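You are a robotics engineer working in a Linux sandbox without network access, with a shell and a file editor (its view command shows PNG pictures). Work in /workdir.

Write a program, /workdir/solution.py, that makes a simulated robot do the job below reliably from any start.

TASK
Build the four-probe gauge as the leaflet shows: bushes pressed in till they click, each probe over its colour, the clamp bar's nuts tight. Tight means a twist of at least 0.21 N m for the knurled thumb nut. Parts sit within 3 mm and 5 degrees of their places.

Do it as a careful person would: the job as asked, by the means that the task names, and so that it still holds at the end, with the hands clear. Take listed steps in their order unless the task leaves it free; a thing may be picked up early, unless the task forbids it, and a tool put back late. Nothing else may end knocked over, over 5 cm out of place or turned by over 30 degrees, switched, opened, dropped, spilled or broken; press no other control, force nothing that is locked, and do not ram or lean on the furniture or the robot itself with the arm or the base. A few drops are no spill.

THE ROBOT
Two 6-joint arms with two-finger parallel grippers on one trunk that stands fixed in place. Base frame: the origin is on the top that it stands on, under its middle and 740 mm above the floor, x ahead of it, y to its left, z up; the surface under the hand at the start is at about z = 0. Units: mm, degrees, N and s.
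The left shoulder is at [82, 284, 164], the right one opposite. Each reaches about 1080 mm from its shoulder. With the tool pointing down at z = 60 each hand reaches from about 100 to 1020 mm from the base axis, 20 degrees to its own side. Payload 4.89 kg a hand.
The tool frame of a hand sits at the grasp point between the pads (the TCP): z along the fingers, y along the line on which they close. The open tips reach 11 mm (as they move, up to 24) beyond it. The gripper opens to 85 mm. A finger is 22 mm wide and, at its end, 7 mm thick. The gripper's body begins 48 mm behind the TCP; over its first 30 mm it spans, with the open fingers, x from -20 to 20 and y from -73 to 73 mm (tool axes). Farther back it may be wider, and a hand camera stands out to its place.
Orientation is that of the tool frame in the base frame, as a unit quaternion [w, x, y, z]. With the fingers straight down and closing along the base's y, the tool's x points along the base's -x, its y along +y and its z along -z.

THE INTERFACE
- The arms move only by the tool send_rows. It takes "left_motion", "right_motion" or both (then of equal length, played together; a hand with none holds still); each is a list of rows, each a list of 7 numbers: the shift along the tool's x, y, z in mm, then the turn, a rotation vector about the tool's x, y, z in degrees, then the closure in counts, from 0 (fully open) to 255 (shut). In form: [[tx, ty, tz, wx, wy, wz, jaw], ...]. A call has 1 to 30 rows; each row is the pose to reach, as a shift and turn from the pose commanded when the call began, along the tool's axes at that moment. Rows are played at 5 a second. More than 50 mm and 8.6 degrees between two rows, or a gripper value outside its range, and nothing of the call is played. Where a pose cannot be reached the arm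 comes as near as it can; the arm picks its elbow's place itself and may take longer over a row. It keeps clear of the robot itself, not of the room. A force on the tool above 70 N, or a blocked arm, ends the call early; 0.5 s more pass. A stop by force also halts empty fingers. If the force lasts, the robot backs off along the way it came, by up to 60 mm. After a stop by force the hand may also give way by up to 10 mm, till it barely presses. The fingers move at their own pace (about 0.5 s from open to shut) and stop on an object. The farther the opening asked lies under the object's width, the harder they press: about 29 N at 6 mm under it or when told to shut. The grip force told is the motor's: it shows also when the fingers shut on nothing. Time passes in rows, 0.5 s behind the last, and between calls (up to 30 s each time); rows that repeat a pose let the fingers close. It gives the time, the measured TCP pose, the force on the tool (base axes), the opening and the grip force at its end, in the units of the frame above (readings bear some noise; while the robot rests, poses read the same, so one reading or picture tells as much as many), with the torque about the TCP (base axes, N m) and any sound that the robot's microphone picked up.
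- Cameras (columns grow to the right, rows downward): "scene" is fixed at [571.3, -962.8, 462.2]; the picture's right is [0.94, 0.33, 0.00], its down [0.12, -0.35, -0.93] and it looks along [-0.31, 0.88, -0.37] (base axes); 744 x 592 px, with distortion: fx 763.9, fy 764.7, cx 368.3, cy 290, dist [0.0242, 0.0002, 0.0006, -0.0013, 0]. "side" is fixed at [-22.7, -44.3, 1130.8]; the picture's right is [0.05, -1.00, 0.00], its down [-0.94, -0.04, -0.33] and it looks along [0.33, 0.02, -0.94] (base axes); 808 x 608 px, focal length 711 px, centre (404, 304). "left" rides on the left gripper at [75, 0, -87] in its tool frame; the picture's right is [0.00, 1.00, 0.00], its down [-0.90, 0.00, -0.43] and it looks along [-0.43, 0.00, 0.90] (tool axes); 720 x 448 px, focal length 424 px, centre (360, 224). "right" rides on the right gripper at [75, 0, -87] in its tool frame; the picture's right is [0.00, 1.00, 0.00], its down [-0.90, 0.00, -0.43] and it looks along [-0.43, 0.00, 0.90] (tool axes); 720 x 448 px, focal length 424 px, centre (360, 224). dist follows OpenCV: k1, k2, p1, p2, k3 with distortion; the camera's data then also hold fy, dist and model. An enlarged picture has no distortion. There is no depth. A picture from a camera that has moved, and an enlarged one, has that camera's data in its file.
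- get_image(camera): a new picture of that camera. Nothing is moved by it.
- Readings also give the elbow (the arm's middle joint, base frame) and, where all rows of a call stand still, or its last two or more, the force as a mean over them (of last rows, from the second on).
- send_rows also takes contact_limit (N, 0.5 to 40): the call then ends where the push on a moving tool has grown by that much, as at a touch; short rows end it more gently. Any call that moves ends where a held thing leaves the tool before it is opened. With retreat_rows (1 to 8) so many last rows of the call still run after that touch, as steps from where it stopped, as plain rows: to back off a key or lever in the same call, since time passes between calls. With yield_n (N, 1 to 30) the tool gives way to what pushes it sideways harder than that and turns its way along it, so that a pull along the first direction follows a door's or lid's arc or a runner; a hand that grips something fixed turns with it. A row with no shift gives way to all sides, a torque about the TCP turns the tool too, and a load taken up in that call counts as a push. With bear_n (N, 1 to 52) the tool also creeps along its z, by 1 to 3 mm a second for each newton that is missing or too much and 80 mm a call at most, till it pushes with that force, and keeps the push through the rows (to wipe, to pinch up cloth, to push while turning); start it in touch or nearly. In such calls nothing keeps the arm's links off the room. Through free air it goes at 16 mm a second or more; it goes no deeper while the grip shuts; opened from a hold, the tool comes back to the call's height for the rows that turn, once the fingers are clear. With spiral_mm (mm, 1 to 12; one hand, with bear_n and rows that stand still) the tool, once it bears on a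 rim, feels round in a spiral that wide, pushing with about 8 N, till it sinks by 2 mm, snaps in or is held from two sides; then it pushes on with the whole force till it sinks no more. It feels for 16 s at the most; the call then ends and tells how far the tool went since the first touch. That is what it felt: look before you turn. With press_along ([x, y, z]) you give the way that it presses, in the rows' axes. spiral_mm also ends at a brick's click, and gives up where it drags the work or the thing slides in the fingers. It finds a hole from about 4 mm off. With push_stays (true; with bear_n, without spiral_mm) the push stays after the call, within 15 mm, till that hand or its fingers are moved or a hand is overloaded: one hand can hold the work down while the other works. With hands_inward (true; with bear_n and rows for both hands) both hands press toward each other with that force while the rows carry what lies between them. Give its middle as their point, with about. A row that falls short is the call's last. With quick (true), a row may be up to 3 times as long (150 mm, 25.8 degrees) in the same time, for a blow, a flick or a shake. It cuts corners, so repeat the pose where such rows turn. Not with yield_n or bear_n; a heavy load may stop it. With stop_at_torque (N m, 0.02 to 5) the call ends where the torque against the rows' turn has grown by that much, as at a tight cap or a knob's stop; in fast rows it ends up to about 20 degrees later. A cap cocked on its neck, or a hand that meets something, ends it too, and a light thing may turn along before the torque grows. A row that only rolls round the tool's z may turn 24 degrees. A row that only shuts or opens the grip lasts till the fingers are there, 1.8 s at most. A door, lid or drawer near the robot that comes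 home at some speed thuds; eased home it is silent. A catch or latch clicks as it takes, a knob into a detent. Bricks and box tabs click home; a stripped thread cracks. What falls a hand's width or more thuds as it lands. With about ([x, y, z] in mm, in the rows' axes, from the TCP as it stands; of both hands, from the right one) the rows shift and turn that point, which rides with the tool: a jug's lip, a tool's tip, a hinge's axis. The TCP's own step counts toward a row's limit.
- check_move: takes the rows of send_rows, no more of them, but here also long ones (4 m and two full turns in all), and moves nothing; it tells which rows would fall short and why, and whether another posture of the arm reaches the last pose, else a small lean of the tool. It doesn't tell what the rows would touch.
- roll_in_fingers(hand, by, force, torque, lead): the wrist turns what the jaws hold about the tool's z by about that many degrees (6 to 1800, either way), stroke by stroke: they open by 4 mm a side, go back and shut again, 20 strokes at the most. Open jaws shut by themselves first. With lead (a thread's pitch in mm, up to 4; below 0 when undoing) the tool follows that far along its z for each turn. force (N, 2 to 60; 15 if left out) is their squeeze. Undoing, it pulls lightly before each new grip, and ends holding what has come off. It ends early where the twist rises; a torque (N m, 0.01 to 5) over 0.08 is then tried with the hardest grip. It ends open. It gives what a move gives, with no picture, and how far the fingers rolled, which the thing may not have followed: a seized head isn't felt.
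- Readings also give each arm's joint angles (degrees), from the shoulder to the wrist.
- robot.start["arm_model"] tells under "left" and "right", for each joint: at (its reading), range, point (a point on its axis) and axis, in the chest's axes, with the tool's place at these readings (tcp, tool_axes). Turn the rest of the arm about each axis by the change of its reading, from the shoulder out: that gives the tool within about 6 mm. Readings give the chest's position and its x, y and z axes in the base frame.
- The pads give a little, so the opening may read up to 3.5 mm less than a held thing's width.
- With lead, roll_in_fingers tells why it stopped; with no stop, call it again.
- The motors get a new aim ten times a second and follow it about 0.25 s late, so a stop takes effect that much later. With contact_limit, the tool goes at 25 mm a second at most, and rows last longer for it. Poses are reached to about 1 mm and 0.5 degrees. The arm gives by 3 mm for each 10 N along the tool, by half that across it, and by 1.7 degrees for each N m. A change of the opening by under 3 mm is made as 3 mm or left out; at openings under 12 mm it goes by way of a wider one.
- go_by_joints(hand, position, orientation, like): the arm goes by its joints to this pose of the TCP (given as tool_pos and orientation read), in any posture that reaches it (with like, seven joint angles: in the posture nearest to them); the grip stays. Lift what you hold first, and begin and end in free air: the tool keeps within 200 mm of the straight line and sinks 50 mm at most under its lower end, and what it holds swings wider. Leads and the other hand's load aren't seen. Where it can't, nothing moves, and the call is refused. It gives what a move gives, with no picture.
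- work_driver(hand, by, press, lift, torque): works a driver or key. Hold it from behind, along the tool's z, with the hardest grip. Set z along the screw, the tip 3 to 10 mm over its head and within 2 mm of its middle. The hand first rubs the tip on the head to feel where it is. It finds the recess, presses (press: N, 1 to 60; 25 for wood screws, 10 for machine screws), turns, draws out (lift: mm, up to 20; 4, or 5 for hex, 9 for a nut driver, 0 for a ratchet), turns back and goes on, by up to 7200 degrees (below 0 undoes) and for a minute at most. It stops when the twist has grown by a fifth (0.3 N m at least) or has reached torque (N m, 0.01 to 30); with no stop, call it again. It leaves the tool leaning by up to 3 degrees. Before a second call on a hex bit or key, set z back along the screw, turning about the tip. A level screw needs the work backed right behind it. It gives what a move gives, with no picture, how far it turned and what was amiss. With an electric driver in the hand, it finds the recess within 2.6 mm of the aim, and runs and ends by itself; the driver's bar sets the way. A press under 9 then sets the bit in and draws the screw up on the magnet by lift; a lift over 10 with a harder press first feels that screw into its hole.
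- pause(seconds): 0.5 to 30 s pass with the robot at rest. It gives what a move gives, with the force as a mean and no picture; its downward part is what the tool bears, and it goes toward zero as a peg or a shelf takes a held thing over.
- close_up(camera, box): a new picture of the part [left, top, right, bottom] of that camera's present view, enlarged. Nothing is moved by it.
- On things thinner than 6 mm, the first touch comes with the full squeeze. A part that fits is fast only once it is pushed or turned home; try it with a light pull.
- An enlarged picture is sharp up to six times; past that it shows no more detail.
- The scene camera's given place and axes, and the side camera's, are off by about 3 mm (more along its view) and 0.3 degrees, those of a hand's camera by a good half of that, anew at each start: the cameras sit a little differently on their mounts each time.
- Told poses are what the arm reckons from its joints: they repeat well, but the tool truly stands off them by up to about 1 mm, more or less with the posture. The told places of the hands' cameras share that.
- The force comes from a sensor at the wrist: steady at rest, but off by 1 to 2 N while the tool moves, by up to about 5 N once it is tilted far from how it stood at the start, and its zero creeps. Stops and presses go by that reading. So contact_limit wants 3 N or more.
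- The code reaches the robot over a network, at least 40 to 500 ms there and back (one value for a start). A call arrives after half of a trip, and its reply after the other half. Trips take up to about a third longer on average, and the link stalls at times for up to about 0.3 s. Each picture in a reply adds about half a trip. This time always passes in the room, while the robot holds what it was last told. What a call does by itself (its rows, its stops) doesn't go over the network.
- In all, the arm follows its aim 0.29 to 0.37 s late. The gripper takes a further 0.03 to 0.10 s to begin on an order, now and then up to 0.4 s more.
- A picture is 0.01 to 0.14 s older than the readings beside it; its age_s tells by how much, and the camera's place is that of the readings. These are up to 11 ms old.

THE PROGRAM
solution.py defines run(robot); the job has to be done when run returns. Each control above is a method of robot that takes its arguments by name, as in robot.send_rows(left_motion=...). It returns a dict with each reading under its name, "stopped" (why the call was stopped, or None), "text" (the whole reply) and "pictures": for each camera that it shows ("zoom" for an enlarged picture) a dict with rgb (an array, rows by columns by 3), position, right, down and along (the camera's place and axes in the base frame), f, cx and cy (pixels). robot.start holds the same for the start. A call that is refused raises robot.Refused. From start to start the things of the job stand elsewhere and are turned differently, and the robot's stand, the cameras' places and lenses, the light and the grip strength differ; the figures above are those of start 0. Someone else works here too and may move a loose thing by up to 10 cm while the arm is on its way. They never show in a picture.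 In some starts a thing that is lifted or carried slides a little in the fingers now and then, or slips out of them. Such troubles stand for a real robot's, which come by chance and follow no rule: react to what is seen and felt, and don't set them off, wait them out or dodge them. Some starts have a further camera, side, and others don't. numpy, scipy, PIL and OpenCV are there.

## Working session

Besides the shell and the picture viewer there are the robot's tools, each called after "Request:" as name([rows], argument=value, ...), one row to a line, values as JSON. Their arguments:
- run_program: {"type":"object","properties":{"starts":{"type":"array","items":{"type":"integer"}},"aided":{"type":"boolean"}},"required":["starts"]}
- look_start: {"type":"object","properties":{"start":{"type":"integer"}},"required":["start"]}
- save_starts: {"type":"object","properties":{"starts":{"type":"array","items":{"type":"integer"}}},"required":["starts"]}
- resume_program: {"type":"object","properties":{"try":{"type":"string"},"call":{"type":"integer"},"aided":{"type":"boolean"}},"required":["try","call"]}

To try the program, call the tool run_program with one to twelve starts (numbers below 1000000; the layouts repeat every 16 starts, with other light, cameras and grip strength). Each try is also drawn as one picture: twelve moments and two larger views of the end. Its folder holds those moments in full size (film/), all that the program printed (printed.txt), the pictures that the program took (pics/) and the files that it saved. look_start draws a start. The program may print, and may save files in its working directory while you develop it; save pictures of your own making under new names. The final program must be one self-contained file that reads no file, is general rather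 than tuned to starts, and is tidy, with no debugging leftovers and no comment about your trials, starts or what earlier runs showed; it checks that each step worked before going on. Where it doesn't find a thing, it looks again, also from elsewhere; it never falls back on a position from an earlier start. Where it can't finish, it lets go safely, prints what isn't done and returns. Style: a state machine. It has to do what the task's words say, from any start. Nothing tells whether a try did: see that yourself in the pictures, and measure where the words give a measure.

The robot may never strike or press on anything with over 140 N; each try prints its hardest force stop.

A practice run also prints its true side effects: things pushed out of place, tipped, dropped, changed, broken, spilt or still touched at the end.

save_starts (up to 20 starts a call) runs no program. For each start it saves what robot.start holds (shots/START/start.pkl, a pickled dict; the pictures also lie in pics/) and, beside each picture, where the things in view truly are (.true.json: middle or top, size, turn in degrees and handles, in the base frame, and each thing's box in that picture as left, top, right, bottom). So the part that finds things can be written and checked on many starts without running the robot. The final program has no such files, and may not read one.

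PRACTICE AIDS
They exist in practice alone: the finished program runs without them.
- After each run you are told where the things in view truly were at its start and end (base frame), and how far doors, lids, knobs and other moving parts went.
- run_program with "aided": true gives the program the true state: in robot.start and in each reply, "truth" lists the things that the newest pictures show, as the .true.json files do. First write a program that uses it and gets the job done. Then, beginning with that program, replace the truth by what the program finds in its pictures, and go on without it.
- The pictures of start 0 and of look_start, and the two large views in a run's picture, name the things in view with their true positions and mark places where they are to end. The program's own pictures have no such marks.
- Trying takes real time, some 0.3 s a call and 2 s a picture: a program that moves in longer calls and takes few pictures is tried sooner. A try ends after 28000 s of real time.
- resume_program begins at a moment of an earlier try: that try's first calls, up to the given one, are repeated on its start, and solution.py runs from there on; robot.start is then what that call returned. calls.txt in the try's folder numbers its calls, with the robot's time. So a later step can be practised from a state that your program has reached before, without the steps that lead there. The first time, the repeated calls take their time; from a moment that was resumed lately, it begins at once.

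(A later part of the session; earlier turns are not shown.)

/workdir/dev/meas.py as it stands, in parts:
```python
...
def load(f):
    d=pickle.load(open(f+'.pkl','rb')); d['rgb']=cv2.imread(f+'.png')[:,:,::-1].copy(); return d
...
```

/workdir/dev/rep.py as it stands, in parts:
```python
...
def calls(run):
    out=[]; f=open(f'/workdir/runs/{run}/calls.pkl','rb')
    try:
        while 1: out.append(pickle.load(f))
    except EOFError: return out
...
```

```bash
cd /workdir; cat src/e_motion.py; cat dev/devwrap.py; cat build.sh; cat dev/lg.sh; grep -n "^\[ 51[2-5]" runs/018_start11/log.txt
```

```text
# --------------------------------------------------------------------------------------------
# Moving
# --------------------------------------------------------------------------------------------

LEVEL = 158.0  # Hands travel with their lowest point above this height, clear of all the work.
HAND_GAP, LINK_GAP = 4.0, 24.0


def raised(poses, opening, load=None):
    """Poses moved straight up, as far as needed, to the travelling level."""
    points, radii = hand_cover(opening, load)
    return lifted(poses, np.maximum(LEVEL - (carry(poses, points)[..., 2] - radii).min(-1), 0))


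class Body:
    """Both arms: their moves, grips and pictures. One arm works while the other is parked."""

    def __init__(self, robot):
        self.robot, self.sounds = robot, []
        self.arms = [Arm(name, robot.start) for name in ("left", "right")]
        self.chance = np.random.default_rng(0)

    def other(self, arm):
        return self.arms[arm is self.arms[0]]

    def nearest_first(self, point):
        return sorted(self.arms, key=lambda arm: np.linalg.norm(arm.shoulder - point))

    @staticmethod
    def parking(arm):
        return shift(320, 610 * arm.side, 270) @ FINGERS_DOWN

    def leeway(self, arm, poses, opening, solids, neighbour=None):
        """By how much hand and links keep more than a safe distance; below 0 they do not.

        neighbour are the other arm's joint angles, if it is not parked.
        """
        other, angles = self.other(arm), arm.solve(poses)
        robot = TRUNK + other.solids(other.solve(self.parking(other)) if neighbour is None else neighbour)
        room = solids + [TABLE] + WALL_AND_SHELF
        valid, result = ~np.isnan(angles[..., 0]), np.full(poses.shape[:-2], -np.inf)
        if valid.any():
            middles, radii = hand_spheres(opening, True)
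            middles = carry(poses[valid], middles)
            result[valid] = np.minimum.reduce([clearance(room, middles[:, :-2], radii[:-2], 20) - HAND_GAP,
                                               clearance(robot, middles, radii) - LINK_GAP,
                                               arm.room(angles[valid], room + robot) - LINK_GAP])
        return result

    def access(self, arm, poses, opening, solids, load=None):
        """The least leeway on the way straight down to each pose from the travelling level."""
        tops = raised(poses, opening, load)
        ways = np.stack([poses + share * (tops - poses) for share in (0, 0.2, 0.5, 1)])
        return self.leeway(arm, ways, opening, solids).min(0)

    def call(self, control, **arguments):
        try:
            reply = getattr(self.robot, control)(**arguments)
        except self.robot.Refused as refusal:
            raise Trouble(f"{control} was refused: {refusal}") from None
        for arm in self.arms:
            if arm.name + "_tool_pos" in reply:
                arm.read(reply)
        self.sounds.append(str(reply.get("heard") or ""))
        return reply

    def heard(self, *words):
        """Whether one of these sounds came since this was last asked."""
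        sounds, self.sounds = " ".join(self.sounds), []
        return any(word in sounds for word in words)

    def play(self, arm, poses, **options):
        """Sends one call's rows; gives why it was stopped, if it was."""
        counts = float(np.clip(255 * (1 - arm.jaw / FULL_OPENING), 0, 255))
        rows = [np.concatenate(step_between(arm.commanded, pose)).tolist() + [counts] for pose in poses]
        stopped = self.call("send_rows", **{arm.name + "_motion": rows}, **options)["stopped"]
        arm.commanded = arm.pose if stopped else poses[-1]
        return stopped

    def set_jaw(self, arm, opening):
        arm.jaw = min(opening, FULL_OPENING)
        self.play(arm, [arm.commanded] * 4)

    def glide(self, arm, poses, mm=40.0, degrees=7.2):
        """Follows a path through free air, easing in and out."""
        poses = np.concatenate([[arm.commanded], poses])
        effort = [max(*np.divide(gap_between(a, b), (mm, degrees)), 1e-6) for a, b in zip(poses, poses[1:])]
        effort = np.r_[0, np.cumsum(effort)]
        calls = int(np.ceil(effort[-1] / 24))
        count = int(np.ceil(effort[-1] / calls)) + 2
        pace = np.minimum(1, np.minimum(np.arange(1, count + 1), np.arange(count, 0, -1)) / 3 + 0.17)
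        for call in range(calls):
            marks = (call + np.cumsum(pace) / pace.sum()) * effort[-1] / calls
            places = np.interp(marks, effort, np.arange(len(poses)) * (1 - 1e-9))
            rows = [pose_between(poses[int(place)], poses[int(place) + 1], place % 1) for place in places]
            stopped = self.play(arm, rows + rows[-1:])
            if stopped or np.any(np.greater(gap_between(arm.commanded, arm.pose), (8, 4))):
                arm.commanded = arm.pose
                raise Trouble(f"the {arm.name} arm's move ended early: {stopped or 'it fell short'}")
            # Rows count from a pose that is never told, so its estimate follows the readings.
            arm.commanded = pose_between(arm.commanded, arm.pose, 0.3)

    def creep(self, arm, goal, step, limit):
        """Goes straight to the goal by short rows; tells whether a touch ended the move."""
        start = arm.commanded
        poses, way = line_between(start, goal, step, 2.0), goal[:3, 3] - start[:3, 3]
        for first in range(0, len(poses), 30):
            if self.play(arm, poses[first:first + 30], contact_limit=limit):
                on_line = pose_between(start, goal, (arm.pose[:3, 3] - start[:3, 3]) @ way / max(way @ way, 1e-6))
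                if np.all(np.less(gap_between(on_line, arm.pose), (3, 2))):
                    arm.commanded = on_line
                return True
        return False

    def roll(self, arm, degrees, torque, pitch):
        """Turns what is between the fingers along a thread: how many mm, and whether it came tight."""
        reply = self.call("roll_in_fingers", hand=arm.name, by=float(degrees), torque=torque,
                          lead=float(np.copysign(pitch, degrees)))
        arm.commanded, arm.jaw = arm.pose, arm.opening
        rolled = np.copysign(reply["fingers rolled"], degrees)
        return rolled / 360 * pitch, "rose to the torque" in (reply["stopped"] or "")

    def rise(self, arm):
        top = raised(arm.commanded, arm.opening, arm.load)
        if top[2, 3] > arm.commanded[2, 3] + 2:
            self.glide(arm, [top], 25)

    def route(self, arm, goal, opening, solids):
        """A path by the joints from where the arm is to the goal, round whatever is in the way."""
        start, end = arm.solve(arm.commanded), arm.solve(goal)
        if np.isnan(start[0]):
            start = arm.angles.copy()
        start[5] += 360 * np.round((arm.angles[5] - start[5]) / 360)
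        neighbour = self.other(arm).angles
        points, radii = hand_cover(opening, arm.load)

        def safety(poses):
            cover = carry(poses, points)
            return np.minimum.reduce([self.leeway(arm, poses, opening, solids, neighbour),
                                      (cover[..., 2] - radii).min(-1) - LEVEL + 4,
                                      clearance(solids, cover, radii, 20) - 8])

        least = np.clip(safety(np.array([arm.commanded, goal])).min(), -30, 0) - 3
        for spread in np.linspace(0, 1, 250) ** 0.7 if not np.isnan(end[0]) else ():
            bulge = spread * self.chance.normal(size=6) * (35, 25, 30, 45, 30, 40)
            count = int(np.max(np.abs(end - start) + 2 * np.abs(bulge)) / 3) + 3
            shares = np.linspace(0, 1, count)[1:, None]
            poses = arm.skeleton(start + shares * (end - start) + np.sin(np.pi * shares) * bulge)[0]
            if safety(poses).min() > least:
                return poses
        raise Trouble(f"no way is free for the {arm.name} arm")

    def park(self, arm, solids):
        if gap_between(arm.pose, self.parking(arm))[0] > 10:
            self.rise(arm)
            self.glide(arm, self.route(arm, self.parking(arm), arm.opening, solids))

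    def travel(self, arm, goal, solids, opening=None):
        """Up to the travelling level, over to the goal and straight down to it."""
        self.park(self.other(arm), solids)
        self.rise(arm)
        arm.jaw = arm.jaw if opening is None else min(opening, FULL_OPENING)
        opening = arm.opening if arm.load else arm.jaw
        top = raised(goal, opening, arm.load)
        self.glide(arm, self.route(arm, top, opening, solids))
        if top[2, 3] > goal[2, 3] + 0.5:
            self.glide(arm, [goal], 20)

    def look(self, arm, target=None, height=None, at_load=False):
        """A picture from the hand; with height an enlarged one, of so many mm round the target."""
        camera = arm.pose @ arm.mount
        spot = Z * camera[2, 3] / max(-camera[2, 2], 0.6) if target is None else carry(inverse(camera), target)
        if height is None:
            picture = self.call("get_image", camera=arm.name)["pictures"][arm.name]
        else:
            size = arm.picture_size
            half = size / 2 * np.clip(height * arm.focal / spot[2] / size[1], 0.17, 0.95)
            middle = np.clip(spot[:2] / spot[2] * arm.focal + size / 2, half, size - half)
            box = np.round(np.r_[middle - half, middle + half]).astype(int).tolist()
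            picture = self.call("close_up", camera=arm.name, box=box)["pictures"]["zoom"]
        other = self.other(arm)
        own = hand_blinds(arm.opening) + (arm.load.solids if arm.load and not at_load else [])
        blinds = [solid.moved(arm.pose) for solid in own] + arm.solids(arm.angles)[:3]
        return View(picture, arm, blinds + other.solids(other.angles) + TRUNK, spot[2])


# ================= development wrapper =================
import pickle, time, os, sys
np.set_printoptions(precision=2, suppress=True, linewidth=200)
DEV = dict(calls=[], t0=time.time(), states=0, truth=[], fits=0)
LOG = open('log.txt', 'w', buffering=1)
def log(*a): print(f"[{len(DEV['calls'])+DEV.get('base',0):4d} {time.time()-DEV['t0']:5.0f}s]", *a, file=LOG)
def _named():
    d = {n: globals()[n] for n in ('BUSH', 'NUT', 'BAR', 'FRAME', 'BUSH_BOARD', 'BAR_BOARD', 'LEAFLET')}
    d.update({'P' + c: p for c, p in PROBES.items()})
    d.update({n: globals()[n] for n in ('Job', 'Body', 'Bench', 'Planner', 'Arm', 'Slot', 'Thing', 'View', 'Solid', 'State')})
    return d
class _P(pickle.Pickler):
    def persistent_id(self, o):
        if isinstance(o, Rec): return 'robot'
        if isinstance(o, (Shape, type)):
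            for n, v in _named().items():
                if v is o: return n
class _U(pickle.Unpickler):
    def persistent_load(self, n): return self.robot if n == 'robot' else _named()[n]
def _vget(self):
    d = dict(self.__dict__); d['maps'] = {}; d['rgb'] = d['rgb'].astype(np.float16); return d
def _vset(self, d): self.__dict__.update(d); self.rgb = self.rgb.astype(np.float32)
View.__getstate__, View.__setstate__ = _vget, _vset
Solid.colour = None
def load_job(f, robot):
    u = _U(open(f, 'rb')); u.robot = robot; job = u.load(); old = job.bench.slots
    if old:
        for a, b in zip(old, slots_for([s.shape.colour for s in old[4:8]])):
            keep = {k: getattr(a, k) for k in ('filled', 'done', 'setbacks', 'sunk', 'tried', 'jammed') if hasattr(a, k)}
            a.__dict__.update(b.__dict__); a.__dict__.update(keep)
    for k, v in vars(Job(robot)).items(): job.__dict__.setdefault(k, v)
    return job
class Rec:
    def __init__(self, robot): self.r, self.start, self.Refused = robot, robot.start, robot.Refused
    def __getattr__(self, name):
        def f(**kw):
            r = getattr(self.r, name)(**kw)
            keep = {k: v for k, v in r.items() if k != 'pictures'}
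            keep['pictures'] = {c: dict(p, rgb=cv2.imencode('.png', np.ascontiguousarray(p['rgb']))[1]) for c, p in (r.get('pictures') or {}).items()}
            DEV['calls'].append(name)
            with open('calls.pkl', 'ab') as o: pickle.dump((name, kw, keep), o)
            if r.get('truth') and r.get('pictures'): DEV['truth'] = r['truth']
            if name not in ('get_image', 'close_up'):
                h = kw.get('hand') or ('left' if 'left_motion' in kw else 'right')
                o = {k: v for k, v in kw.items() if not k.endswith('motion')}
                if o or r['stopped'] or r.get('heard') or VERBOSE:
                    log('   ', name, h, o, r[h + '_tool_pos'], 'F', r[h + '_wrist_force'], 'gap', r[h + '_finger_gap'], r[h + '_finger_force'], 'STOP ' + r['stopped'][:150] if r['stopped'] else '', 'HEARD ' + str(r.get('heard')) if r.get('heard') else '')
                if name == 'roll_in_fingers': log('       rolled', r.get('fingers rolled'), r.get('strokes'))
            for k in r:
                if 'leant' in k and k not in DEV: DEV[k] = 1; log('!!!', k)
            return r
        return f
VERBOSE = False
NAMES = {'bush': 'brass guide bush', 'nut': 'knurled thumb nut', 'clamp bar': 'red clamp bar', 'frame': 'gauge frame', 'bar board': 'clamp bar board'}
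def vs_truth(th):
    sh = th.shape; c = carry(th.pose, (sh.skin.min(0) + sh.skin.max(0)) / 2); name = NAMES.get(sh.name, sh.name.replace('probe', 'gauge probe'))
    t = min([t for t in DEV['truth'] if t['name'] == name], key=lambda t: np.linalg.norm(c - t['centre']), default=None)
    s = f"{sh.name} {th.at.round(1)} tilt {angle_between(th.axis, Z):.0f}"
    return s + (f" (err {(c - t['centre']).round(1)} true tilt {t['tilt']})" if t else '')
def _wrap(owner, name, after):
    f = getattr(owner, name)
    def g(*a, **k):
        t = time.time(); r = f(*a, **k); after(a, r, time.time() - t); return r
    setattr(owner, name, g)
_fit = fit
def fit(thing, views, solids, doubt, *a, **k):
    p = thing.pose; r = _fit(thing, views, solids, doubt, *a, **k)
    DEV['last'] = (thing, r)
    if sys._getframe(1).f_code.co_name in ('refit', 'pick', 'depth_in', 'calibrate'):
        log('      fit', sys._getframe(1).f_code.co_name, f'q {r:.2f} moved', (thing.at - p[:3, 3]).round(1), f'{gap_between(p, thing.pose)[1]:.1f}deg', vs_truth(thing))
    if sys._getframe(1).f_code.co_name == 'measure_load': DEV.setdefault('loadq', []).append(round(float(r), 2))
    return r
_fp = fit_part
def fit_part(*a):
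    r = _fp(*a)
    if r[1] and r[0] > 0.25: log(f'      part {r[0]:.2f}', vs_truth(r[1]))
    return r
def _g(a, r, t):
    log(f'      grasp {t:.1f}s', r and f"{r.arm.name} cost {r.cost:.1f} direct {r.direct} w {r.width:.1f} open {r.opening:.1f} tilt {angle_between(r.pose[:3,2],-Z):.0f} lean {angle_between(r.load.axis,-Z):.0f} camside {r.load.axis[0]<0} at {r.load.at} tcp {r.pose[:3,3]}")
_wrap(Planner, 'grasp', _g)
def _m(a, r, t):
    L = a[1].load; log('      load', L.at, 'axis', L.axis, f'lean {angle_between(L.axis,-Z):.1f}', DEV.pop('loadq', ''), vs_truth(L.moved(a[1].pose)))
_wrap(Job, 'measure_load', _m)
def _state(name):
    f = getattr(Job, name)
    def g(self):
        n = len(DEV['calls']) + DEV.get('base', 0)
        log('STATE', name, self.slot and self.slot.name)
        if name not in ('choose',) and not DEV.get('replay'):
            with open(f'state_{n:04d}_{name}.pkl', 'wb') as o: _P(o).dump(self)
        try: r = f(self)
        except Trouble as e: log('TROUBLE', e); raise
        except Exception:
            import traceback; log('CRASH', traceback.format_exc()); raise
        if name == 'calibrate': log('mounts', [a.mount[:3, 3] for a in self.body.arms], [s.name for s in self.bench.slots[4:8]])
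        if STOP and STOP(self, name, r): return None
        return r
    setattr(Job, name, g)
MISHAPS = []   # (kind, fixture or None, x, y, lowest z, yaw, tool pitch): let go there, unbeknown to the job
_insert = Job.insert
def _mishap(self):
    arm = self.holder()
    m = next((m for m in MISHAPS if m[0] == arm.load.shape.kind), None)
    if m:
        MISHAPS.remove(m); _, fx, x, y, z, yaw, pitch = m; body = self.body; solids = self.bench.solids()
        base = self.bench.fixtures[fx].pose if fx else np.eye(4)
        for k in range(600):
            extra = (0, 180)[k] if k < 2 else body.chance.uniform(0, 360); dx, dy = body.chance.normal(size=2) * k / 4
            pose = base @ shift(x + dx, y + dy, 0) @ turn(Z, yaw + extra) @ FINGERS_DOWN @ turn(Y, pitch)
            pose = shift(*(pose[:3, 3] - carry(pose, arm.load.at)) * (1, 1, 0)) @ pose
            pose = lifted(pose, z - min(carry(pose, arm.load.skin)[:, 2].min(), carry(pose, finger_points(arm.opening))[:, 2].min()))
            if body.access(arm, pose[None], arm.opening + 14, solids, arm.load)[0] > 0 and clearance(solids, carry(pose, arm.load.skin)) > 3 and 170 < pose[0, 3] < 500 and abs(pose[1, 3]) < 430:
                jaw = arm.jaw; body.travel(arm, pose, solids); body.set_jaw(arm, arm.opening + 14); body.rise(arm); body.set_jaw(arm, jaw)
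                log('MISHAP', m[0], m[2:], extra, pose[:3, 3]); break
        else: log('MISHAP not reachable', m)
    return _insert(self)
Job.insert = _mishap
for _s in State: _state(_s.name.lower())
STOP = RESUME = None
def run(robot):
    rec = Rec(robot)
    if RESUME: rec.start = pickle.load(open(os.path.dirname(RESUME) + '/start.pkl', 'rb'))
    pickle.dump({k: v for k, v in rec.start.items()}, open('start.pkl', 'wb'))
    try:
        if RESUME:
            job = load_job(RESUME, rec); n, name = os.path.basename(RESUME)[6:-4].split('_', 1); DEV['base'] = int(n)
            job.run(State[name.upper()])
        else:
            job = Job(rec); job.run()
    except Exception as e:
        import traceback; log('CRASH', traceback.format_exc()); print('CRASH', repr(e)[:200]); raise SystemExit(1)
    print(f"calls {len(DEV['calls'])}, setbacks {job.setbacks}, real {time.time()-DEV['t0']:.0f}s")
#!/bin/bash
# build.sh final | dev ["extra python"]
cd /workdir
python3 - "$@" <<'P'
import glob,sys
s='\n\n\n'.join(open(f).read().strip('\n') for f in sorted(glob.glob('src/*.py')))+'\n'
if sys.argv[1]=='dev': s+=open('dev/devwrap.py').read()+'\n'+'\n'.join(sys.argv[2:])+'\n'
compile(s,'solution.py','exec'); open('solution.py','w').write(s); print(len(s.splitlines()),'lines')
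P
#!/bin/bash
# lg.sh run from to
grep -v "STATE choose" /workdir/runs/$1/log.txt | sed 's/: the force on the tool changed.*HEARD/ HEARD/;s/: the force on the tool changed.*//' | cut -c1-200 | awk -v a=$2 -v b=$3 -F'[][]' '{split($2,x," "); if (x[1]>=a && x[1]<=b) print}'
50:[ 512   254s]     send_rows right {'contact_limit': 6} [369.2, -30.4, 96.8] F [1.2, -0.4, -0.6] gap 33.2 0.0  
51:[ 513   256s] TROUBLE the clamp bar is not in the fingers
52:[ 513   256s] STATE recover clamp bar at +0 mm
53:[ 515   261s]     send_rows right {'contact_limit': 25} [368.6, -30.8, 186.4] F [1.1, -0.7, -1.1] gap 27.6 0.1  
54:[ 515   261s] STATE survey clamp bar at +0 mm
```

```bash
cd /workdir; python3 - <<'E'
import pickle
f=open('runs/018_start11/calls.pkl','rb'); i=393
while True:
    try: n,kw,r=pickle.load(f)
    except EOFError: break
    i+=1
    if n=='send_rows':
        h='left' if 'left_motion' in kw else 'right'
        jaw=kw[h+'_motion'][-1][6]
        if 85*(1-jaw/255)<13: print(i,h,round(85*(1-jaw/255),1),r[h+'_finger_gap'],r[h+'_finger_force'],r['stopped'])
E
```

```text
513 right 12.0 22.0 27.8 None
555 left 12.0 22.0 28.9 None
594 right 12.0 22.0 26.7 None
635 right 12.0 22.0 27.3 None
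675 right 12.0 22.0 29.1 None
717 left 12.0 22.0 27.6 None
756 right 12.0 22.0 26.1 None
798 left 12.0 22.0 27.9 None
837 right 12.0 22.0 27.9 None
879 left 12.0 22.0 27.5 None
920 left 12.0 22.0 27.7 None
921 left 12.0 22.0 27.7 None
922 left 12.0 22.0 28.1 None
```

```bash
cd /workdir; cat dev/rep.py; cat dev/bar.py; cat src/d_vision.py
```

```text
"""offline access to recorded runs: job,R=snap(run,prefix)"""
import glob,sys,os,time,pickle
_cwd=os.getcwd(); os.makedirs('/tmp/rep',exist_ok=True)
for f in sorted(glob.glob('/workdir/src/*.py')): exec(compile(open(f).read(),f,'exec'))
exec(compile(open('/workdir/dev/devwrap.py').read().replace("open('log.txt', 'w', buffering=1)","sys.stdout"),'devwrap','exec'))
DEV['replay']=True
_lib=open('/workdir/dev/lib.py').read(); exec('def draw'+_lib.split('def draw')[1])
def grid(ims,cols,scale=1):
    ims=[cv2.resize(i,None,fx=scale,fy=scale,interpolation=cv2.INTER_AREA) for i in ims]
    H=max(i.shape[0] for i in ims);W=max(i.shape[1] for i in ims); M=np.zeros((-(-len(ims)//cols)*H,cols*W,3),np.uint8)
    for k,i in enumerate(ims): M[k//cols*H:k//cols*H+i.shape[0],k%cols*W:k%cols*W+i.shape[1]]=i
    return M
def calls(run):
    out=[]; f=open(f'/workdir/runs/{run}/calls.pkl','rb')
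    try:
        while 1: out.append(pickle.load(f))
    except EOFError: return out
class Diverged(Exception): pass
class Replay(Rec):
    class Refused(Exception): pass
    def __init__(s,run,n):
        s.start=pickle.load(open(f'/workdir/runs/{run}/start.pkl','rb')); s.calls=calls(run); s.n=n
        first=int(os.path.basename(sorted(glob.glob(f'/workdir/runs/{run}/state_*'))[0])[6:10]); s.n-=first
        for c in s.calls[:s.n]:
            if c[2].get('truth') and c[2]['pictures']: DEV['truth']=c[2]['truth']
    def __getattr__(s,name):
        def f(**kw):
            if s.n>=len(s.calls) or s.calls[s.n][0]!=name: raise Diverged(name)
            r=dict(s.calls[s.n][2]); s.n+=1
            r['pictures']={c:dict(p,rgb=cv2.imdecode(p['rgb'],1)) for c,p in r['pictures'].items()}
            if r.get('truth') and r['pictures']: DEV['truth']=r['truth']
            return r
        return f
def snap(run,prefix):
    f=sorted(glob.glob(f'/workdir/runs/{run}/state_*{prefix}*'))[0]
    R=Replay(run,int(os.path.basename(f)[6:10])); return load_job(f,R),R
def recorded_views(job,R,until):
    """the views that were taken between the snapshot and call number `until` (count from the snapshot)"""
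    views=[]
    for name,kw,r in R.calls[R.n:R.n+until]:
        if name in('get_image','close_up'):
            arm=next(a for a in job.body.arms if a.name==kw['camera']); o=job.body.other(arm); p=list(r['pictures'].values())[0]
            c=arm.pose@arm.mount
            views.append(View(dict(p,rgb=cv2.imdecode(p['rgb'],1)),arm,[s.moved(arm.pose) for s in hand_blinds(arm.opening)]+arm.solids(arm.angles)[:3]+o.solids(o.angles)+TRUNK,(c[2,3]-20)/max(-c[2,2],.6)))
            if r.get('truth'): DEV['truth']=r['truth']
        else:
            for a in job.body.arms: a.read(r)
    return views
"""find_bar on all recorded surveys and examines"""
exec(open('/workdir/dev/ex.py').read().split("if __name__")[0])
def show(b):
    if b is None: return 'NONE'
    return vs_truth(b)+f' roll {np.degrees(np.arcsin(b.pose[2,1])):.1f} pitch {np.degrees(np.arcsin(b.pose[2,0])):.1f} q {_fit(Thing(BAR,b.pose),views,solids,np.full(6,1e-3),(1.2,),0.4):.2f}'
for run in sys.argv[1:]:
    fs=states(run); M=recal(run) if any(f.endswith('calibrate.pkl') for f in fs) else None
    for f,g in zip(fs,fs[1:]):
        if f.endswith('list_parts.pkl') or f.endswith('examine.pkl'):
            job,R=snap(run,os.path.basename(f)[6:]); b=job.bench
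            if M: adopt(job,M)
            t0=time.time()
            if f.endswith('list_parts.pkl'):
                if b.slots[8].filled or job.holder() and job.holder().load.shape is BAR: continue
                DEV['truth']=[t for c in R.calls[max(R.n-46,0):R.n] for t in c[2].get('truth') or []]
                views,solids=job.views,b.solids(); r=find_bar(views,solids)
            elif job.part.shape is BAR:
                views=recorded_views(job,R,int(os.path.basename(g)[6:10])-int(os.path.basename(f)[6:10])); solids=b.solids(job.part)
                r=find_bar(views,solids,job.part.pose)
            else: continue
            print(run,os.path.basename(f)[6:-4],show(r),f'{time.time()-t0:.1f}s',flush=True)
# --------------------------------------------------------------------------------------------
# Seeing
# --------------------------------------------------------------------------------------------

# Hue from and to, least and most saturation, once the table is taken for white.
COLOURS = {"brass": (22, 62, 0.26, 1), "yellow": (44.5, 60, 0.45, 1), "red": (-18, 14, 0.33, 1),
           "green": (115, 151, 0.3, 1), "blue": (212, 236, 0.57, 1), "base": (205, 236, 0.29, 0.62),
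           "board": (200, 240, 0.085, 0.27), "blue paint": (205, 240, 0.33, 1)}
WORK_AREA = np.array([(70.0, -600.0), (620.0, 485.0)])
BACK_OF_TABLE = np.array([(360.0, -600.0), (670.0, 500.0)])


def ramp(values, middle, width):
    return np.clip((values - middle) / width + 0.5, 0, 1)


def look_up(image, pixels):
    """The image's values between its pixels."""
    count = pixels.size // 2
    rows = np.resize(pixels.astype(np.float32), (count // 1024 + 1, 1024, 2))
    values = cv2.remap(image, rows, None, cv2.INTER_LINEAR, borderMode=cv2.BORDER_REPLICATE)
    return values.reshape((-1,) + image.shape[2:])[:count].reshape(pixels.shape[:-1] + image.shape[2:])


class View:
    """One picture of a hand's camera, with the parts of the robot that stood in its way.

    The camera is taken to ride on the tool, so the view improves as its seat there gets known.
    """

    def __init__(self, picture, arm, blinds, distance):
        self.rgb = cv2.GaussianBlur(np.asarray(picture["rgb"], np.float32), (0, 0), 0.7)
        self.focal, self.centre = picture["f"], np.array([picture["cx"], picture["cy"]]) - 0.5
        self.size, self.grain = np.array(self.rgb.shape[1::-1]), distance / self.focal
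        self.arm, self.tool, self.blinds, self.maps = arm, arm.pose, blinds, {}

    @property
    def camera(self):
        return self.tool @ self.arm.mount

    @property
    def eye(self):
        return self.camera[:3, 3]

    def project(self, points):
        """Pixels of points, and the size of a pixel at each."""
        camera = self.camera
        local = (points - camera[:3, 3]) @ camera[:3, :3]
        grain = np.maximum(local[..., 2], 1e-3) / self.focal
        return local[..., :2] / grain[..., None] + self.centre, grain

    def rays(self, pixels):
        """Ways from the eye through pixels, each 1 mm deep."""
        level = (pixels - self.centre) / self.focal
        return np.concatenate([level, np.ones_like(level[..., :1])], -1) @ self.camera[:3, :3].T

    def behind(self, pixels, area):
        """Places over an area of the table that lie behind these pixels."""
        rays, heights = self.rays(pixels)[:, None], np.arange(8.0, 150.0, 2.0)[:, None]
        places = (self.eye + rays * (heights - self.eye[2]) / np.minimum(rays[..., 2:], -0.05)).reshape(-1, 3)
        return places[np.all((places[:, :2] > area[0]) & (places[:, :2] < area[1]), 1)]

    def within(self, pixels, margin=2):
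        return np.all((pixels > margin) & (pixels < self.size - 1 - margin), -1)

    def shows(self, points, solids=()):
        seen = self.within(self.project(points)[0])
        seen[seen] = ~hidden(self.blinds, self.eye, points[seen], 1.0)
        seen[seen] = ~hidden(solids, self.eye, points[seen], -0.6)
        return seen

    def darkness(self, value, width):
        """How much darker each pixel is than what lies round dark spots of up to that width."""
        scale = min(1.0, 20 * self.grain / width)
        small = cv2.resize(value, None, fx=scale, fy=scale, interpolation=cv2.INTER_AREA)
        span = int(width * scale / self.grain) | 1
        around = cv2.morphologyEx(small, cv2.MORPH_CLOSE, np.ones((span, span), np.uint8))
        return 1 - value / (cv2.resize(around, value.shape[::-1]) + 0.005)

    def colour(self, name):
        """How much each pixel is of that colour, from 0 to 1."""
        if name not in self.maps:
            balanced = self.rgb / self.arm.white
            hue, saturation, value = cv2.split(cv2.cvtColor(balanced, cv2.COLOR_RGB2HSV))
            if name == "line":
                share = ramp(self.darkness(value, 7), 0.2, 0.3)
            elif name == "dark":
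                share = ramp(self.darkness(value, 55), 0.27, 0.2)
            elif name == "black":
                red, _, blue = cv2.split(balanced)
                share = ramp(np.maximum(self.darkness(value, 42), self.darkness(blue, 42)), 0.22, 0.18)
                share *= (1 - ramp((blue - red) / (value + 0.01), 0.11, 0.08)) * (1 - ramp(saturation, 0.32, 0.12))
            else:
                low, high, least, most = COLOURS[name]
                off = np.abs((hue - (low + high) / 2 + 180) % 360 - 180)
                share = (1 - ramp(off, (high - low) / 2, 4)) * ramp(saturation, least, min(0.16, least))
                share *= (1 - ramp(saturation, most, 0.06) * (most < 1)) * ramp(self.rgb.max(2), 20, 16)
            self.maps[name] = share.astype(np.float32)
        return self.maps[name]


def table_white(views):
    """The colour of the bare table, which fills most of the bright part of the views."""
    pixels = np.concatenate([view.rgb[::4, ::4].reshape(-1, 3) for view in views])
    brightness = pixels.mean(1)
    return np.median(pixels[brightness > np.percentile(brightness, 60)], 0).astype(np.float32)


def outline(view, points, spacing):
    """Spots along the outline of a convex piece, with the way that the outline runs there."""
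    pixels, grain = view.project(points)
    if grain.min() * view.focal < 20:
        return np.zeros((0, 3)), np.zeros((0, 3))
    order = cv2.convexHull(pixels.astype(np.float32), clockwise=False, returnPoints=False)[:, 0]
    order = np.r_[order, order[0]]
    way = np.r_[0, np.cumsum(np.linalg.norm(np.diff(pixels[order], axis=0), axis=1))] * grain.mean()
    marks = np.arange(0, way[-1], spacing)
    corners = points[order]
    spots = np.column_stack([np.interp(marks, way, corners[:, k]) for k in range(3)])
    return spots, unit(np.diff(corners, axis=0))[np.searchsorted(way, marks, "right") - 1]


def contours(view, thing, solids):
    """The visible spots of a thing's outlines and edges: (colour, spots, tangents) in its frame."""
    shape, pose, own, found = thing.shape, thing.pose, thing.solids, []
    is_part = isinstance(shape, Part)
    for index, (colour, points) in enumerate(shape.bodies):
        spots, tangents = outline(view, carry(pose, points), 1.2 if is_part else 4.0)
        if is_part:
            free = ~hidden([own[1 - index]], view.eye, spots + 90 * unit(spots - view.eye), -0.5)
        else:
            free = ~hidden(own, view.eye, spots, -0.6)
        found.append((colour, spots[free], tangents[free]))
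    if shape.edges:
        edges = [carry(pose, edge) for edge in shape.edges]
        spots = np.vstack([(edge[1:] + edge[:-1]) / 2 for edge in edges])
        free = ~hidden(own, view.eye, spots, -0.6)
        found.append((None, spots[free], np.vstack([unit(np.diff(edge, axis=0)) for edge in edges])[free]))
    seen = view.shows(np.vstack([spots for _, spots, _ in found]), solids)
    seen = np.split(seen, np.cumsum([len(spots) for _, spots, _ in found]))
    return [(colour, carry(inverse(pose), spots[keep]), tangents[keep] @ pose[:3, :3])
            for (colour, spots, tangents), keep in zip(found, seen) if keep.any()]


def match_edges(view, colour, spots, tangents, reach):
    """Looks for an edge across the contour at each spot.

    Gives how far off each lies, how clear it is (0 to 1), the direction in space in which that
    distance counts, and the size of a pixel there.
    """
    pixels, grain = view.project(spots)
    along = unit(view.project(spots + 0.1 * tangents)[0] - pixels)
    across = np.column_stack([along[:, 1], -along[:, 0]])
    stride = np.maximum(0.7, reach / grain / 7)
    steps = np.arange(-9, 10)
    line = pixels[:, None] + (stride[:, None] * steps)[..., None] * across[:, None]
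    beside = (np.maximum(1.0, 0.4 / grain)[:, None] * along)[:, None]
    lines = np.stack([line - beside, line, line + beside])
    rgb = look_up(view.rgb, lines).mean(0)
    change = np.linalg.norm(rgb[:, 2:] - rgb[:, :-2], axis=-1)
    strength = change / (np.linalg.norm(rgb[:, 2:] + rgb[:, :-2], axis=-1) / 2 + 60) / 0.12
    if colour is not None:
        share = look_up(view.colour(colour), lines).mean(0)
        share = np.pad(share, ((0, 0), (1, 1)), "edge")
        fall = np.clip(share[:, :-4] - share[:, 4:], 0, 1)
        change, strength = change * (fall + 0.06), strength * (fall + 0.15)
    best = 1 + np.argmax((change * np.exp(-(steps[1:-1] / 8.0) ** 2))[:, 1:-1], axis=1)
    rows = np.arange(len(best))
    before, peak, after = (change[rows, best + k] for k in (-1, 0, 1))
    between = np.clip(0.5 * (before - after) / np.minimum(before - 2 * peak + after, -1e-6), -0.5, 0.5)
    clear = np.minimum(strength[rows, best], 1) * (peak >= np.maximum(before, after))
    camera = view.camera[:3, :3]
    slant = np.sum(across * (pixels - view.centre), 1) / view.focal
    normals = np.column_stack([across, -slant]) @ camera.T
    return (best - 8 + between) * stride * grain, clear, normals, grain


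def fit(thing, views, solids, doubt, reaches, play=0.4, mount_doubt=None):
    """Moves a thing till its contours lie on the edges in the views; gives how well they do.

    doubt tells how far it may be off along and about its own axes. Each view may be off by play.
    With mount_doubt the camera's seat on its hand is corrected as well.
    """
    views = list(views)
    doubt = np.r_[doubt, np.zeros(6) if mount_doubt is None else mount_doubt, [play] * 3 * len(views)]
    total, agreement = np.zeros(len(doubt)), 0.0
    for reach in reaches:
        seen = [contours(view, thing, solids) for view in views]
        for _ in range(3):
            normal, wish, scores = np.eye(len(doubt)), -total.copy(), []
            for index, (view, groups) in enumerate(zip(views, seen)):
                own = slice(12 + 3 * index, 15 + 3 * index)
                pose, camera = shift(*total[own] * play) @ thing.pose, view.camera
                count = sum(len(spots) for _, spots, _ in groups)
                for colour, local, tangents in groups:
                    spots = carry(pose, local)
                    off, clear, normals, grain = match_edges(view, colour, spots, tangents @ pose[:3, :3].T, reach)
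                    slopes = np.zeros((len(off), len(doubt)))
                    for first, frame, sign in ((0, pose, 1), (6, camera, -1)):
                        levers = np.radians(np.cross(spots - frame[:3, 3], normals))
                        slopes[:, first:first + 6] = sign * np.hstack([normals @ frame[:3, :3], levers @ frame[:3, :3]])
                    slopes[:, own] = normals
                    slopes *= doubt
                    noise = 0.12 + 0.4 * grain
                    weight = clear / (1 + (off / (reach / 4 + noise)) ** 2) ** 2 / noise ** 2 * min(0.3, 40 / count)
                    normal += slopes.T @ (slopes * weight[:, None])
                    wish += slopes.T @ (off * weight)
                    scores.append(clear * (np.abs(off) < 0.35 + 0.8 * grain))
            step = np.linalg.solve(normal, wish)
            total += step
            step *= doubt
            thing.pose = thing.pose @ shift(*step[:3]) @ turn(step[3:6])
            if mount_doubt is not None:
                views[0].arm.mount = views[0].arm.mount @ shift(*step[6:9]) @ turn(step[9:12])
            scores = np.concatenate(scores + [np.zeros(8)])
            agreement = scores.mean()
    return agreement


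ON_TABLE = (5, 5, 0.2, 0, 0, 3)
LOOSE = (5, 5, 5, 20, 20, 0)


def find_fixture(shape, views, solids):
    """Searches the table for a large thing; gives it, or None if nothing fits the views."""
    cell, area = 4.0, BACK_OF_TABLE if shape is LEAFLET else WORK_AREA
    xs, ys = (np.arange(low, high, cell) for low, high in area.T)
    span = int(max(np.abs(patch[1:]).max() for _, _, patches in shape.marks for patch in patches) * 1.3 / cell)
    layers = []
    for colour, z, patches in shape.marks:
        points = np.stack(np.meshgrid(xs, ys, [z]), -1)[:, :, 0].astype(float)
        summed, count = np.zeros(points.shape[:2], np.float32), np.full(points.shape[:2], 0.2, np.float32)
        for view in views:
            seen = view.shows(points, solids)
            summed += seen * look_up(cv2.blur(view.colour(colour), (3, 3)), view.project(points)[0])
            count += seen
        stencil = np.zeros((2 * span + 1, 2 * span + 1), np.float32)
        marks = cell * np.arange(-span, span + 1)
        for weight, x0, x1, y0, y1 in patches:
            stencil += weight * np.outer(ramp(marks, y0, cell) - ramp(marks, y1, cell),
                                         ramp(marks, x0, cell) - ramp(marks, x1, cell))
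        layers.append((summed / count, stencil))
    guesses = []
    for yaw in np.arange(0, 360, 2.0):
        spin = cv2.getRotationMatrix2D((span, span), -yaw, 1)
        score = sum(cv2.filter2D(layer, -1, cv2.warpAffine(stencil, spin, stencil.shape),
                                 borderType=cv2.BORDER_CONSTANT) for layer, stencil in layers)
        row, column = np.unravel_index(score.argmax(), score.shape)
        guesses.append((score.max(), xs[column], ys[row], yaw))
    tried, results = [], []
    for score, x, y, yaw in sorted(guesses, reverse=True):
        pose = standing(x, y, yaw)
        if (len(tried) < 3 and score > 0.7 * max(guesses)[0]
                and all(np.any(np.greater(gap_between(pose, other), (25, 15))) for other in tried)):
            tried.append(pose)
            thing = Thing(shape, pose)
            results.append((fit(thing, views, solids, (5, 5, 1, 0, 0, 3), (6, 3, 1.5), 0.8), thing))
    agreement, thing = max(results, key=lambda result: result[0], default=(0.0, None))
    return thing if agreement > 0.35 else None


def read_patches(frame, views, solids):
    """The colour painted on the beam's side below each hole, or None if that is not clear."""
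    readings = []
    for y in (-22.2, 22.2):
        spots = carry(frame.pose, [[(x + dx, y, z) for dx in (-6, 0, 6) for z in (58, 61, 64)] for x in HOLES])
        summed, count = {colour: 0.0 for colour in PROBES}, 3.0
        for view in views:
            seen = view.shows(spots, solids) & (unit(view.eye - spots) @ frame.pose[:3, 1] * np.sign(y) > 0.2)
            count = count + seen.sum(1)
            for colour in PROBES:
                share = view.colour("blue paint" if colour == "blue" else colour)
                summed[colour] = summed[colour] + (seen * look_up(share, view.project(spots)[0])).sum(1)
        for order in itertools.permutations(PROBES):
            readings.append((min(summed[colour][k] / count[k] for k, colour in enumerate(order)), order))
    share, order = max(readings)
    return order if share > 0.3 else None


def poll(views, maps, places, solids):
    """Which of the places each view shows, and what its map says of them."""
    seen = np.array([view.shows(places, solids) for view in views])
    return seen, seen * np.array([look_up(each, view.project(places)[0]) for view, each in zip(views, maps)])


def red_line(views, solids):
    """The ends of the longest line along which the views agree on red; None if there is none."""
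    places = np.vstack([view.behind(10.0 * np.argwhere(view.colour("red")[::10, ::10] > 0.7)[:, ::-1], WORK_AREA)
                        for view in views])
    if len(places) < 100:
        return None
    places = places[clearance(solids, places[:, None], enough=3) > 2]
    seen, votes = poll(views, [view.colour("red") for view in views], places, solids)
    weights = votes.sum(0) - 2 * (seen - votes).sum(0)
    places, weights = places[weights > 1.3], weights[weights > 1.3]
    if len(places) < 30:
        return None
    best, near = 0.0, None
    for a, b in places[np.random.default_rng(0).choice(len(places), (400, 2), p=weights / weights.sum())]:
        along, aside = (places - a) @ unit(b - a), np.linalg.norm(np.cross(places - a, unit(b - a)), axis=1)
        score = np.sqrt(np.histogram(along, 58, (-232, 232), weights=weights * (aside < 12))[0]).sum()
        if score > best and np.linalg.norm(b - a) > 60:
            best, near = score, aside < 16
    if near is None:
        return None
    middle = np.average(places[near], 0, weights[near])
    way = np.linalg.svd((places[near] - middle) * weights[near, None], full_matrices=False)[2][0]
    return middle + np.outer(np.percentile((places[near] - middle) @ way, (1, 99)), way)


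def find_bar(views, solids, former=None):
    """Finds the clamp bar, however it lies; gives it, or None if nothing fits the views."""
    def tried(pose):
        bar = Thing(BAR, pose)
        return fit(bar, views, solids, (8, 8, 8, 8, 4, 4), (10, 5, 2.5, 1.2), 0.4), bar

    agreement, bar = (0.0, None) if former is None else tried(former)
    ends = red_line(views, solids) if agreement < 0.6 else None
    if ends is not None:
        way = unit(ends[1] - ends[0])
        level = pointing((0, 0, 0), Z - way[2] * way, np.cross(Z, way))
        middles = [ends.mean(0)] + [ends[0] + 113 * way, ends[1] - 113 * way] * int(abs((ends[1] - ends[0]) @ way - 226) > 14)
        results = [tried(shift(*middle) @ level @ turn(X, roll) @ shift(0, 0, -6))
                   for middle in middles for roll in (0, -45, 45, -93, 93)]
        agreement, bar = max(results + [(agreement, bar)], key=lambda result: result[0])
    return bar if agreement > 0.4 else None


def spot_parts(shape, views, solids, area, most):
    """Places where the views agree on a spot of the part's colour and size, the best first."""
    size, responses, places = 2.0 * shape.sections[0][0], [], []
    for view in views:
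        share, span = view.colour(shape.colour), size / view.grain
        inner, outer = (cv2.blur(share, (int(k * span) | 1,) * 2) for k in (0.75, 2.2))
        response = inner - (outer * 2.2 ** 2 - inner * 0.75 ** 2) / (2.2 ** 2 - 0.75 ** 2)
        responses.append(response)
        peaks = (response > 0.2) & (response >= cv2.dilate(response, np.ones((int(span / 2) | 1,) * 2, np.uint8)))
        pixels = np.unique(np.argwhere(peaks)[:, ::-1] // 2 * 2, axis=0).astype(float)
        places.append(view.behind(pixels, area))
    places = np.vstack(places)
    if len(places):
        reach = max(-shape.tip, shape.top) + 8
        gap = clearance(solids + [TABLE], places[:, None], enough=reach + 1)
        places = places[(gap > 3.5) & (gap < reach)]
    if not len(places):
        return []
    (seen, votes), found = poll(views, responses, places, solids), []
    while len(found) < most:
        scores = votes.sum(0) / (seen.sum(0) + 1.0)
        if scores.max() < 0.15:
            break
        found.append(places[scores.argmax()])
        for k, view in enumerate(views):
            way = unit(found[-1] - view.eye)
            votes[k, np.linalg.norm(np.cross(places - found[-1], way), axis=1) < 0.8 * size] = 0
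    return found


class Silhouettes:
    """Tells how well a part's coloured pieces would cover that colour round a place."""

    def __init__(self, shape, views, solids, place):
        self.pieces = [points[::2] for colour, points in shape.bodies if colour]
        self.area = np.pi * shape.sections[0][0] ** 2 * (1.15 if shape is NUT else 1.4)
        self.windows = []
        steps = np.arange(-30.0, 30.0, 0.5)
        grid = np.stack(np.meshgrid(steps, steps), -1)
        for view in views:
            middle, grain = view.project(place)
            pixels = middle + grid / grain
            front = view.eye + view.rays(pixels) * (grain * view.focal - 4)
            gain = (2 * look_up(view.colour(shape.colour), pixels) - 0.9) * view.shows(front, solids)
            self.windows.append((view, middle, grain, gain))

    def score(self, pose):
        gained = 0.0
        for view, middle, grain, gain in self.windows:
            mask = np.zeros(gain.shape, np.uint8)
            for points in self.pieces:
                corners = ((view.project(carry(pose, points))[0] - middle) * grain + 30) * 2
                cv2.fillConvexPoly(mask, cv2.convexHull((corners * 8).astype(np.int32)), 1, shift=3)
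            gained += gain[mask > 0].sum() / 4
        return gained / self.area / len(self.windows)


def shaft_score(thing, views, solids):
    """How much the pictures change across a probe's shaft rather than along it."""
    spots = carry(thing.pose, np.linspace((0, 0, -13), (0, 0, thing.shape.tip + 7), 12))
    scores = []
    for view in views:
        across = unit(np.cross(thing.axis, spots[0] - view.eye))
        band = spots[:, None] + np.arange(-6.0, 6.1, 1.0)[:, None] * across
        seen = view.shows(spots, solids + thing.solids[:1])
        if seen.sum() > 4:
            value = np.log(look_up(view.rgb, view.project(band[seen])[0]).mean(-1) + 30)
            scores.append(np.sort(np.abs(np.diff(np.median(value, 0))))[:-2].sum())
    return np.tanh(np.mean(scores) / 0.7) if scores else 0.3


def resting_axes(shape, solids, place):
    """Directions other than upright in which a part could rest with its head at that place."""
    if shape.kind != "probe":
        tilts = (45, 76, 95, 135) if shape is BUSH else (20, 45, 90, 135)
        return [heading(azimuth, tilt) for tilt in tilts for azimuth in range(0, 360, 20)]
    axes = np.array([[heading(azimuth, tilt) for tilt in range(30, 130, 2)] for azimuth in range(0, 360, 4)])
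    shafts = place + axes[:, :, None] * np.linspace(-16, shape.tip + 5, 6)[:, None]
    free = clearance(solids + [TABLE], shafts, 4.0, 5) > -1.5
    return [fan[ok.argmax()] for fan, ok in zip(axes, free) if ok.any()]


def settle(part, solids):
    """Corrects what shadows hide: how high a part lies, and how a lying probe slopes."""
    def rest(poses, points, sag=0.0):
        free = clearance(solids + [TABLE], carry(poses, points) - sag * Z, enough=5) > 0
        if free.argmax() > 0:
            part.pose = poses[free.argmax()]

    shape = part.shape
    rest(lifted(part.pose, np.arange(0, 2.6, 0.25)), shape.skin if shape is NUT else shape.solids[0].skin())
    if shape.kind == "probe" and abs(part.axis[2]) < 0.8:
        hinge = unit(np.cross(Z, part.axis))
        poses = [shift(*part.at) @ turn(hinge, tilt) @ shift(*-part.at) @ part.pose for tilt in np.arange(-9, 9.1, 0.5)]
        rest(np.array(poses), np.linspace((0, 0, -16), (0, 0, shape.tip + 6), 12), 4)


def misfit(thing, solids):
    """By how many mm a part would sink into other things or hang in the air."""
    gaps = [clearance(solids + [TABLE], solid.skin()) for solid in thing.solids]
    if thing.axis[2] > 0.98:
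        return max(-gaps[0] - 2, min(gaps) - 3, -thing.skin[:, 2].min() - 2, 0)
    hanging = max(gaps) if thing.shape.kind == "probe" and thing.axis[2] > -0.98 else min(gaps)
    return max(-min(gaps) - 2, hanging - 3, 0)


def fit_part(shape, views, solids, place, former=None):
    """Finds how the part near that place stands or lies; gives how well it fits, and the part.

    If its former pose is given, only that is tried.
    """
    views = [view for view in views if view.shows(place[None], solids)[0]]
    views = sorted(views, key=lambda view: view.project(place)[1])[:4]
    if not views:
        return 0.0, None
    silhouettes = Silhouettes(shape, views, solids, place)

    def likeness(thing):
        score = silhouettes.score(thing.pose)
        return 0.6 * score + 0.5 * shaft_score(thing, views, solids) if shape.kind == "probe" else score

    def along(axes):
        """The spot of colour lies on the head; on a bush it may lie farther down."""
        return [Thing(shape, pointing(place + down * axis, axis))
                for axis in axes for down in ((1.5, 7) if shape is BUSH else (0,))]

    if former is None:
        guesses = along([Z]) + [max(along([-Z]), key=likeness)]
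        for thing in sorted(along(resting_axes(shape, solids, place)), key=likeness, reverse=True):
            if len(guesses) < 7 and all(angle_between(thing.axis, other.axis) > 22 for other in guesses):
                guesses.append(thing)
    else:
        guesses = [Thing(shape, former)]
    results = []
    for thing in guesses:
        score = (fit(thing, views, solids, LOOSE, (5, 2.5, 1.2), 0.5) + likeness(thing)) / 2
        settle(thing, solids)
        score -= 0.03 * misfit(thing, solids) + 0.02 * (thing.axis[2] < 0.98)
        alike = [solid for solid in solids + TRUNK if solid.colour == shape.colour]
        score -= 0.2 * (clearance(alike, thing.at[None]) < 28)
        results.append((score * (1.0 if len(views) > 1 else 0.6), thing))
    return max(results, key=lambda result: result[0])


def find_parts(wanted, views, solids, area=WORK_AREA, known=()):
    """Searches an area, and the places of known parts, for the wanted parts; gives those found."""
    candidates = [fit_part(shape, views, solids, place) for shape in dict.fromkeys(wanted)
                  for place in spot_parts(shape, views, solids, area, wanted.count(shape) + 2)]
    candidates += [fit_part(part.shape, views, solids, part.at, part.pose) for part in known]
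    found = []
    for score, thing in sorted(candidates, key=lambda candidate: -candidate[0]):
        if (score > 0.36 and sum(other.shape is thing.shape for other in found) < wanted.count(thing.shape)
                and clearance(solids + solids_of(found), thing.at[None]) > 2):
            found.append(thing)
    return found
```

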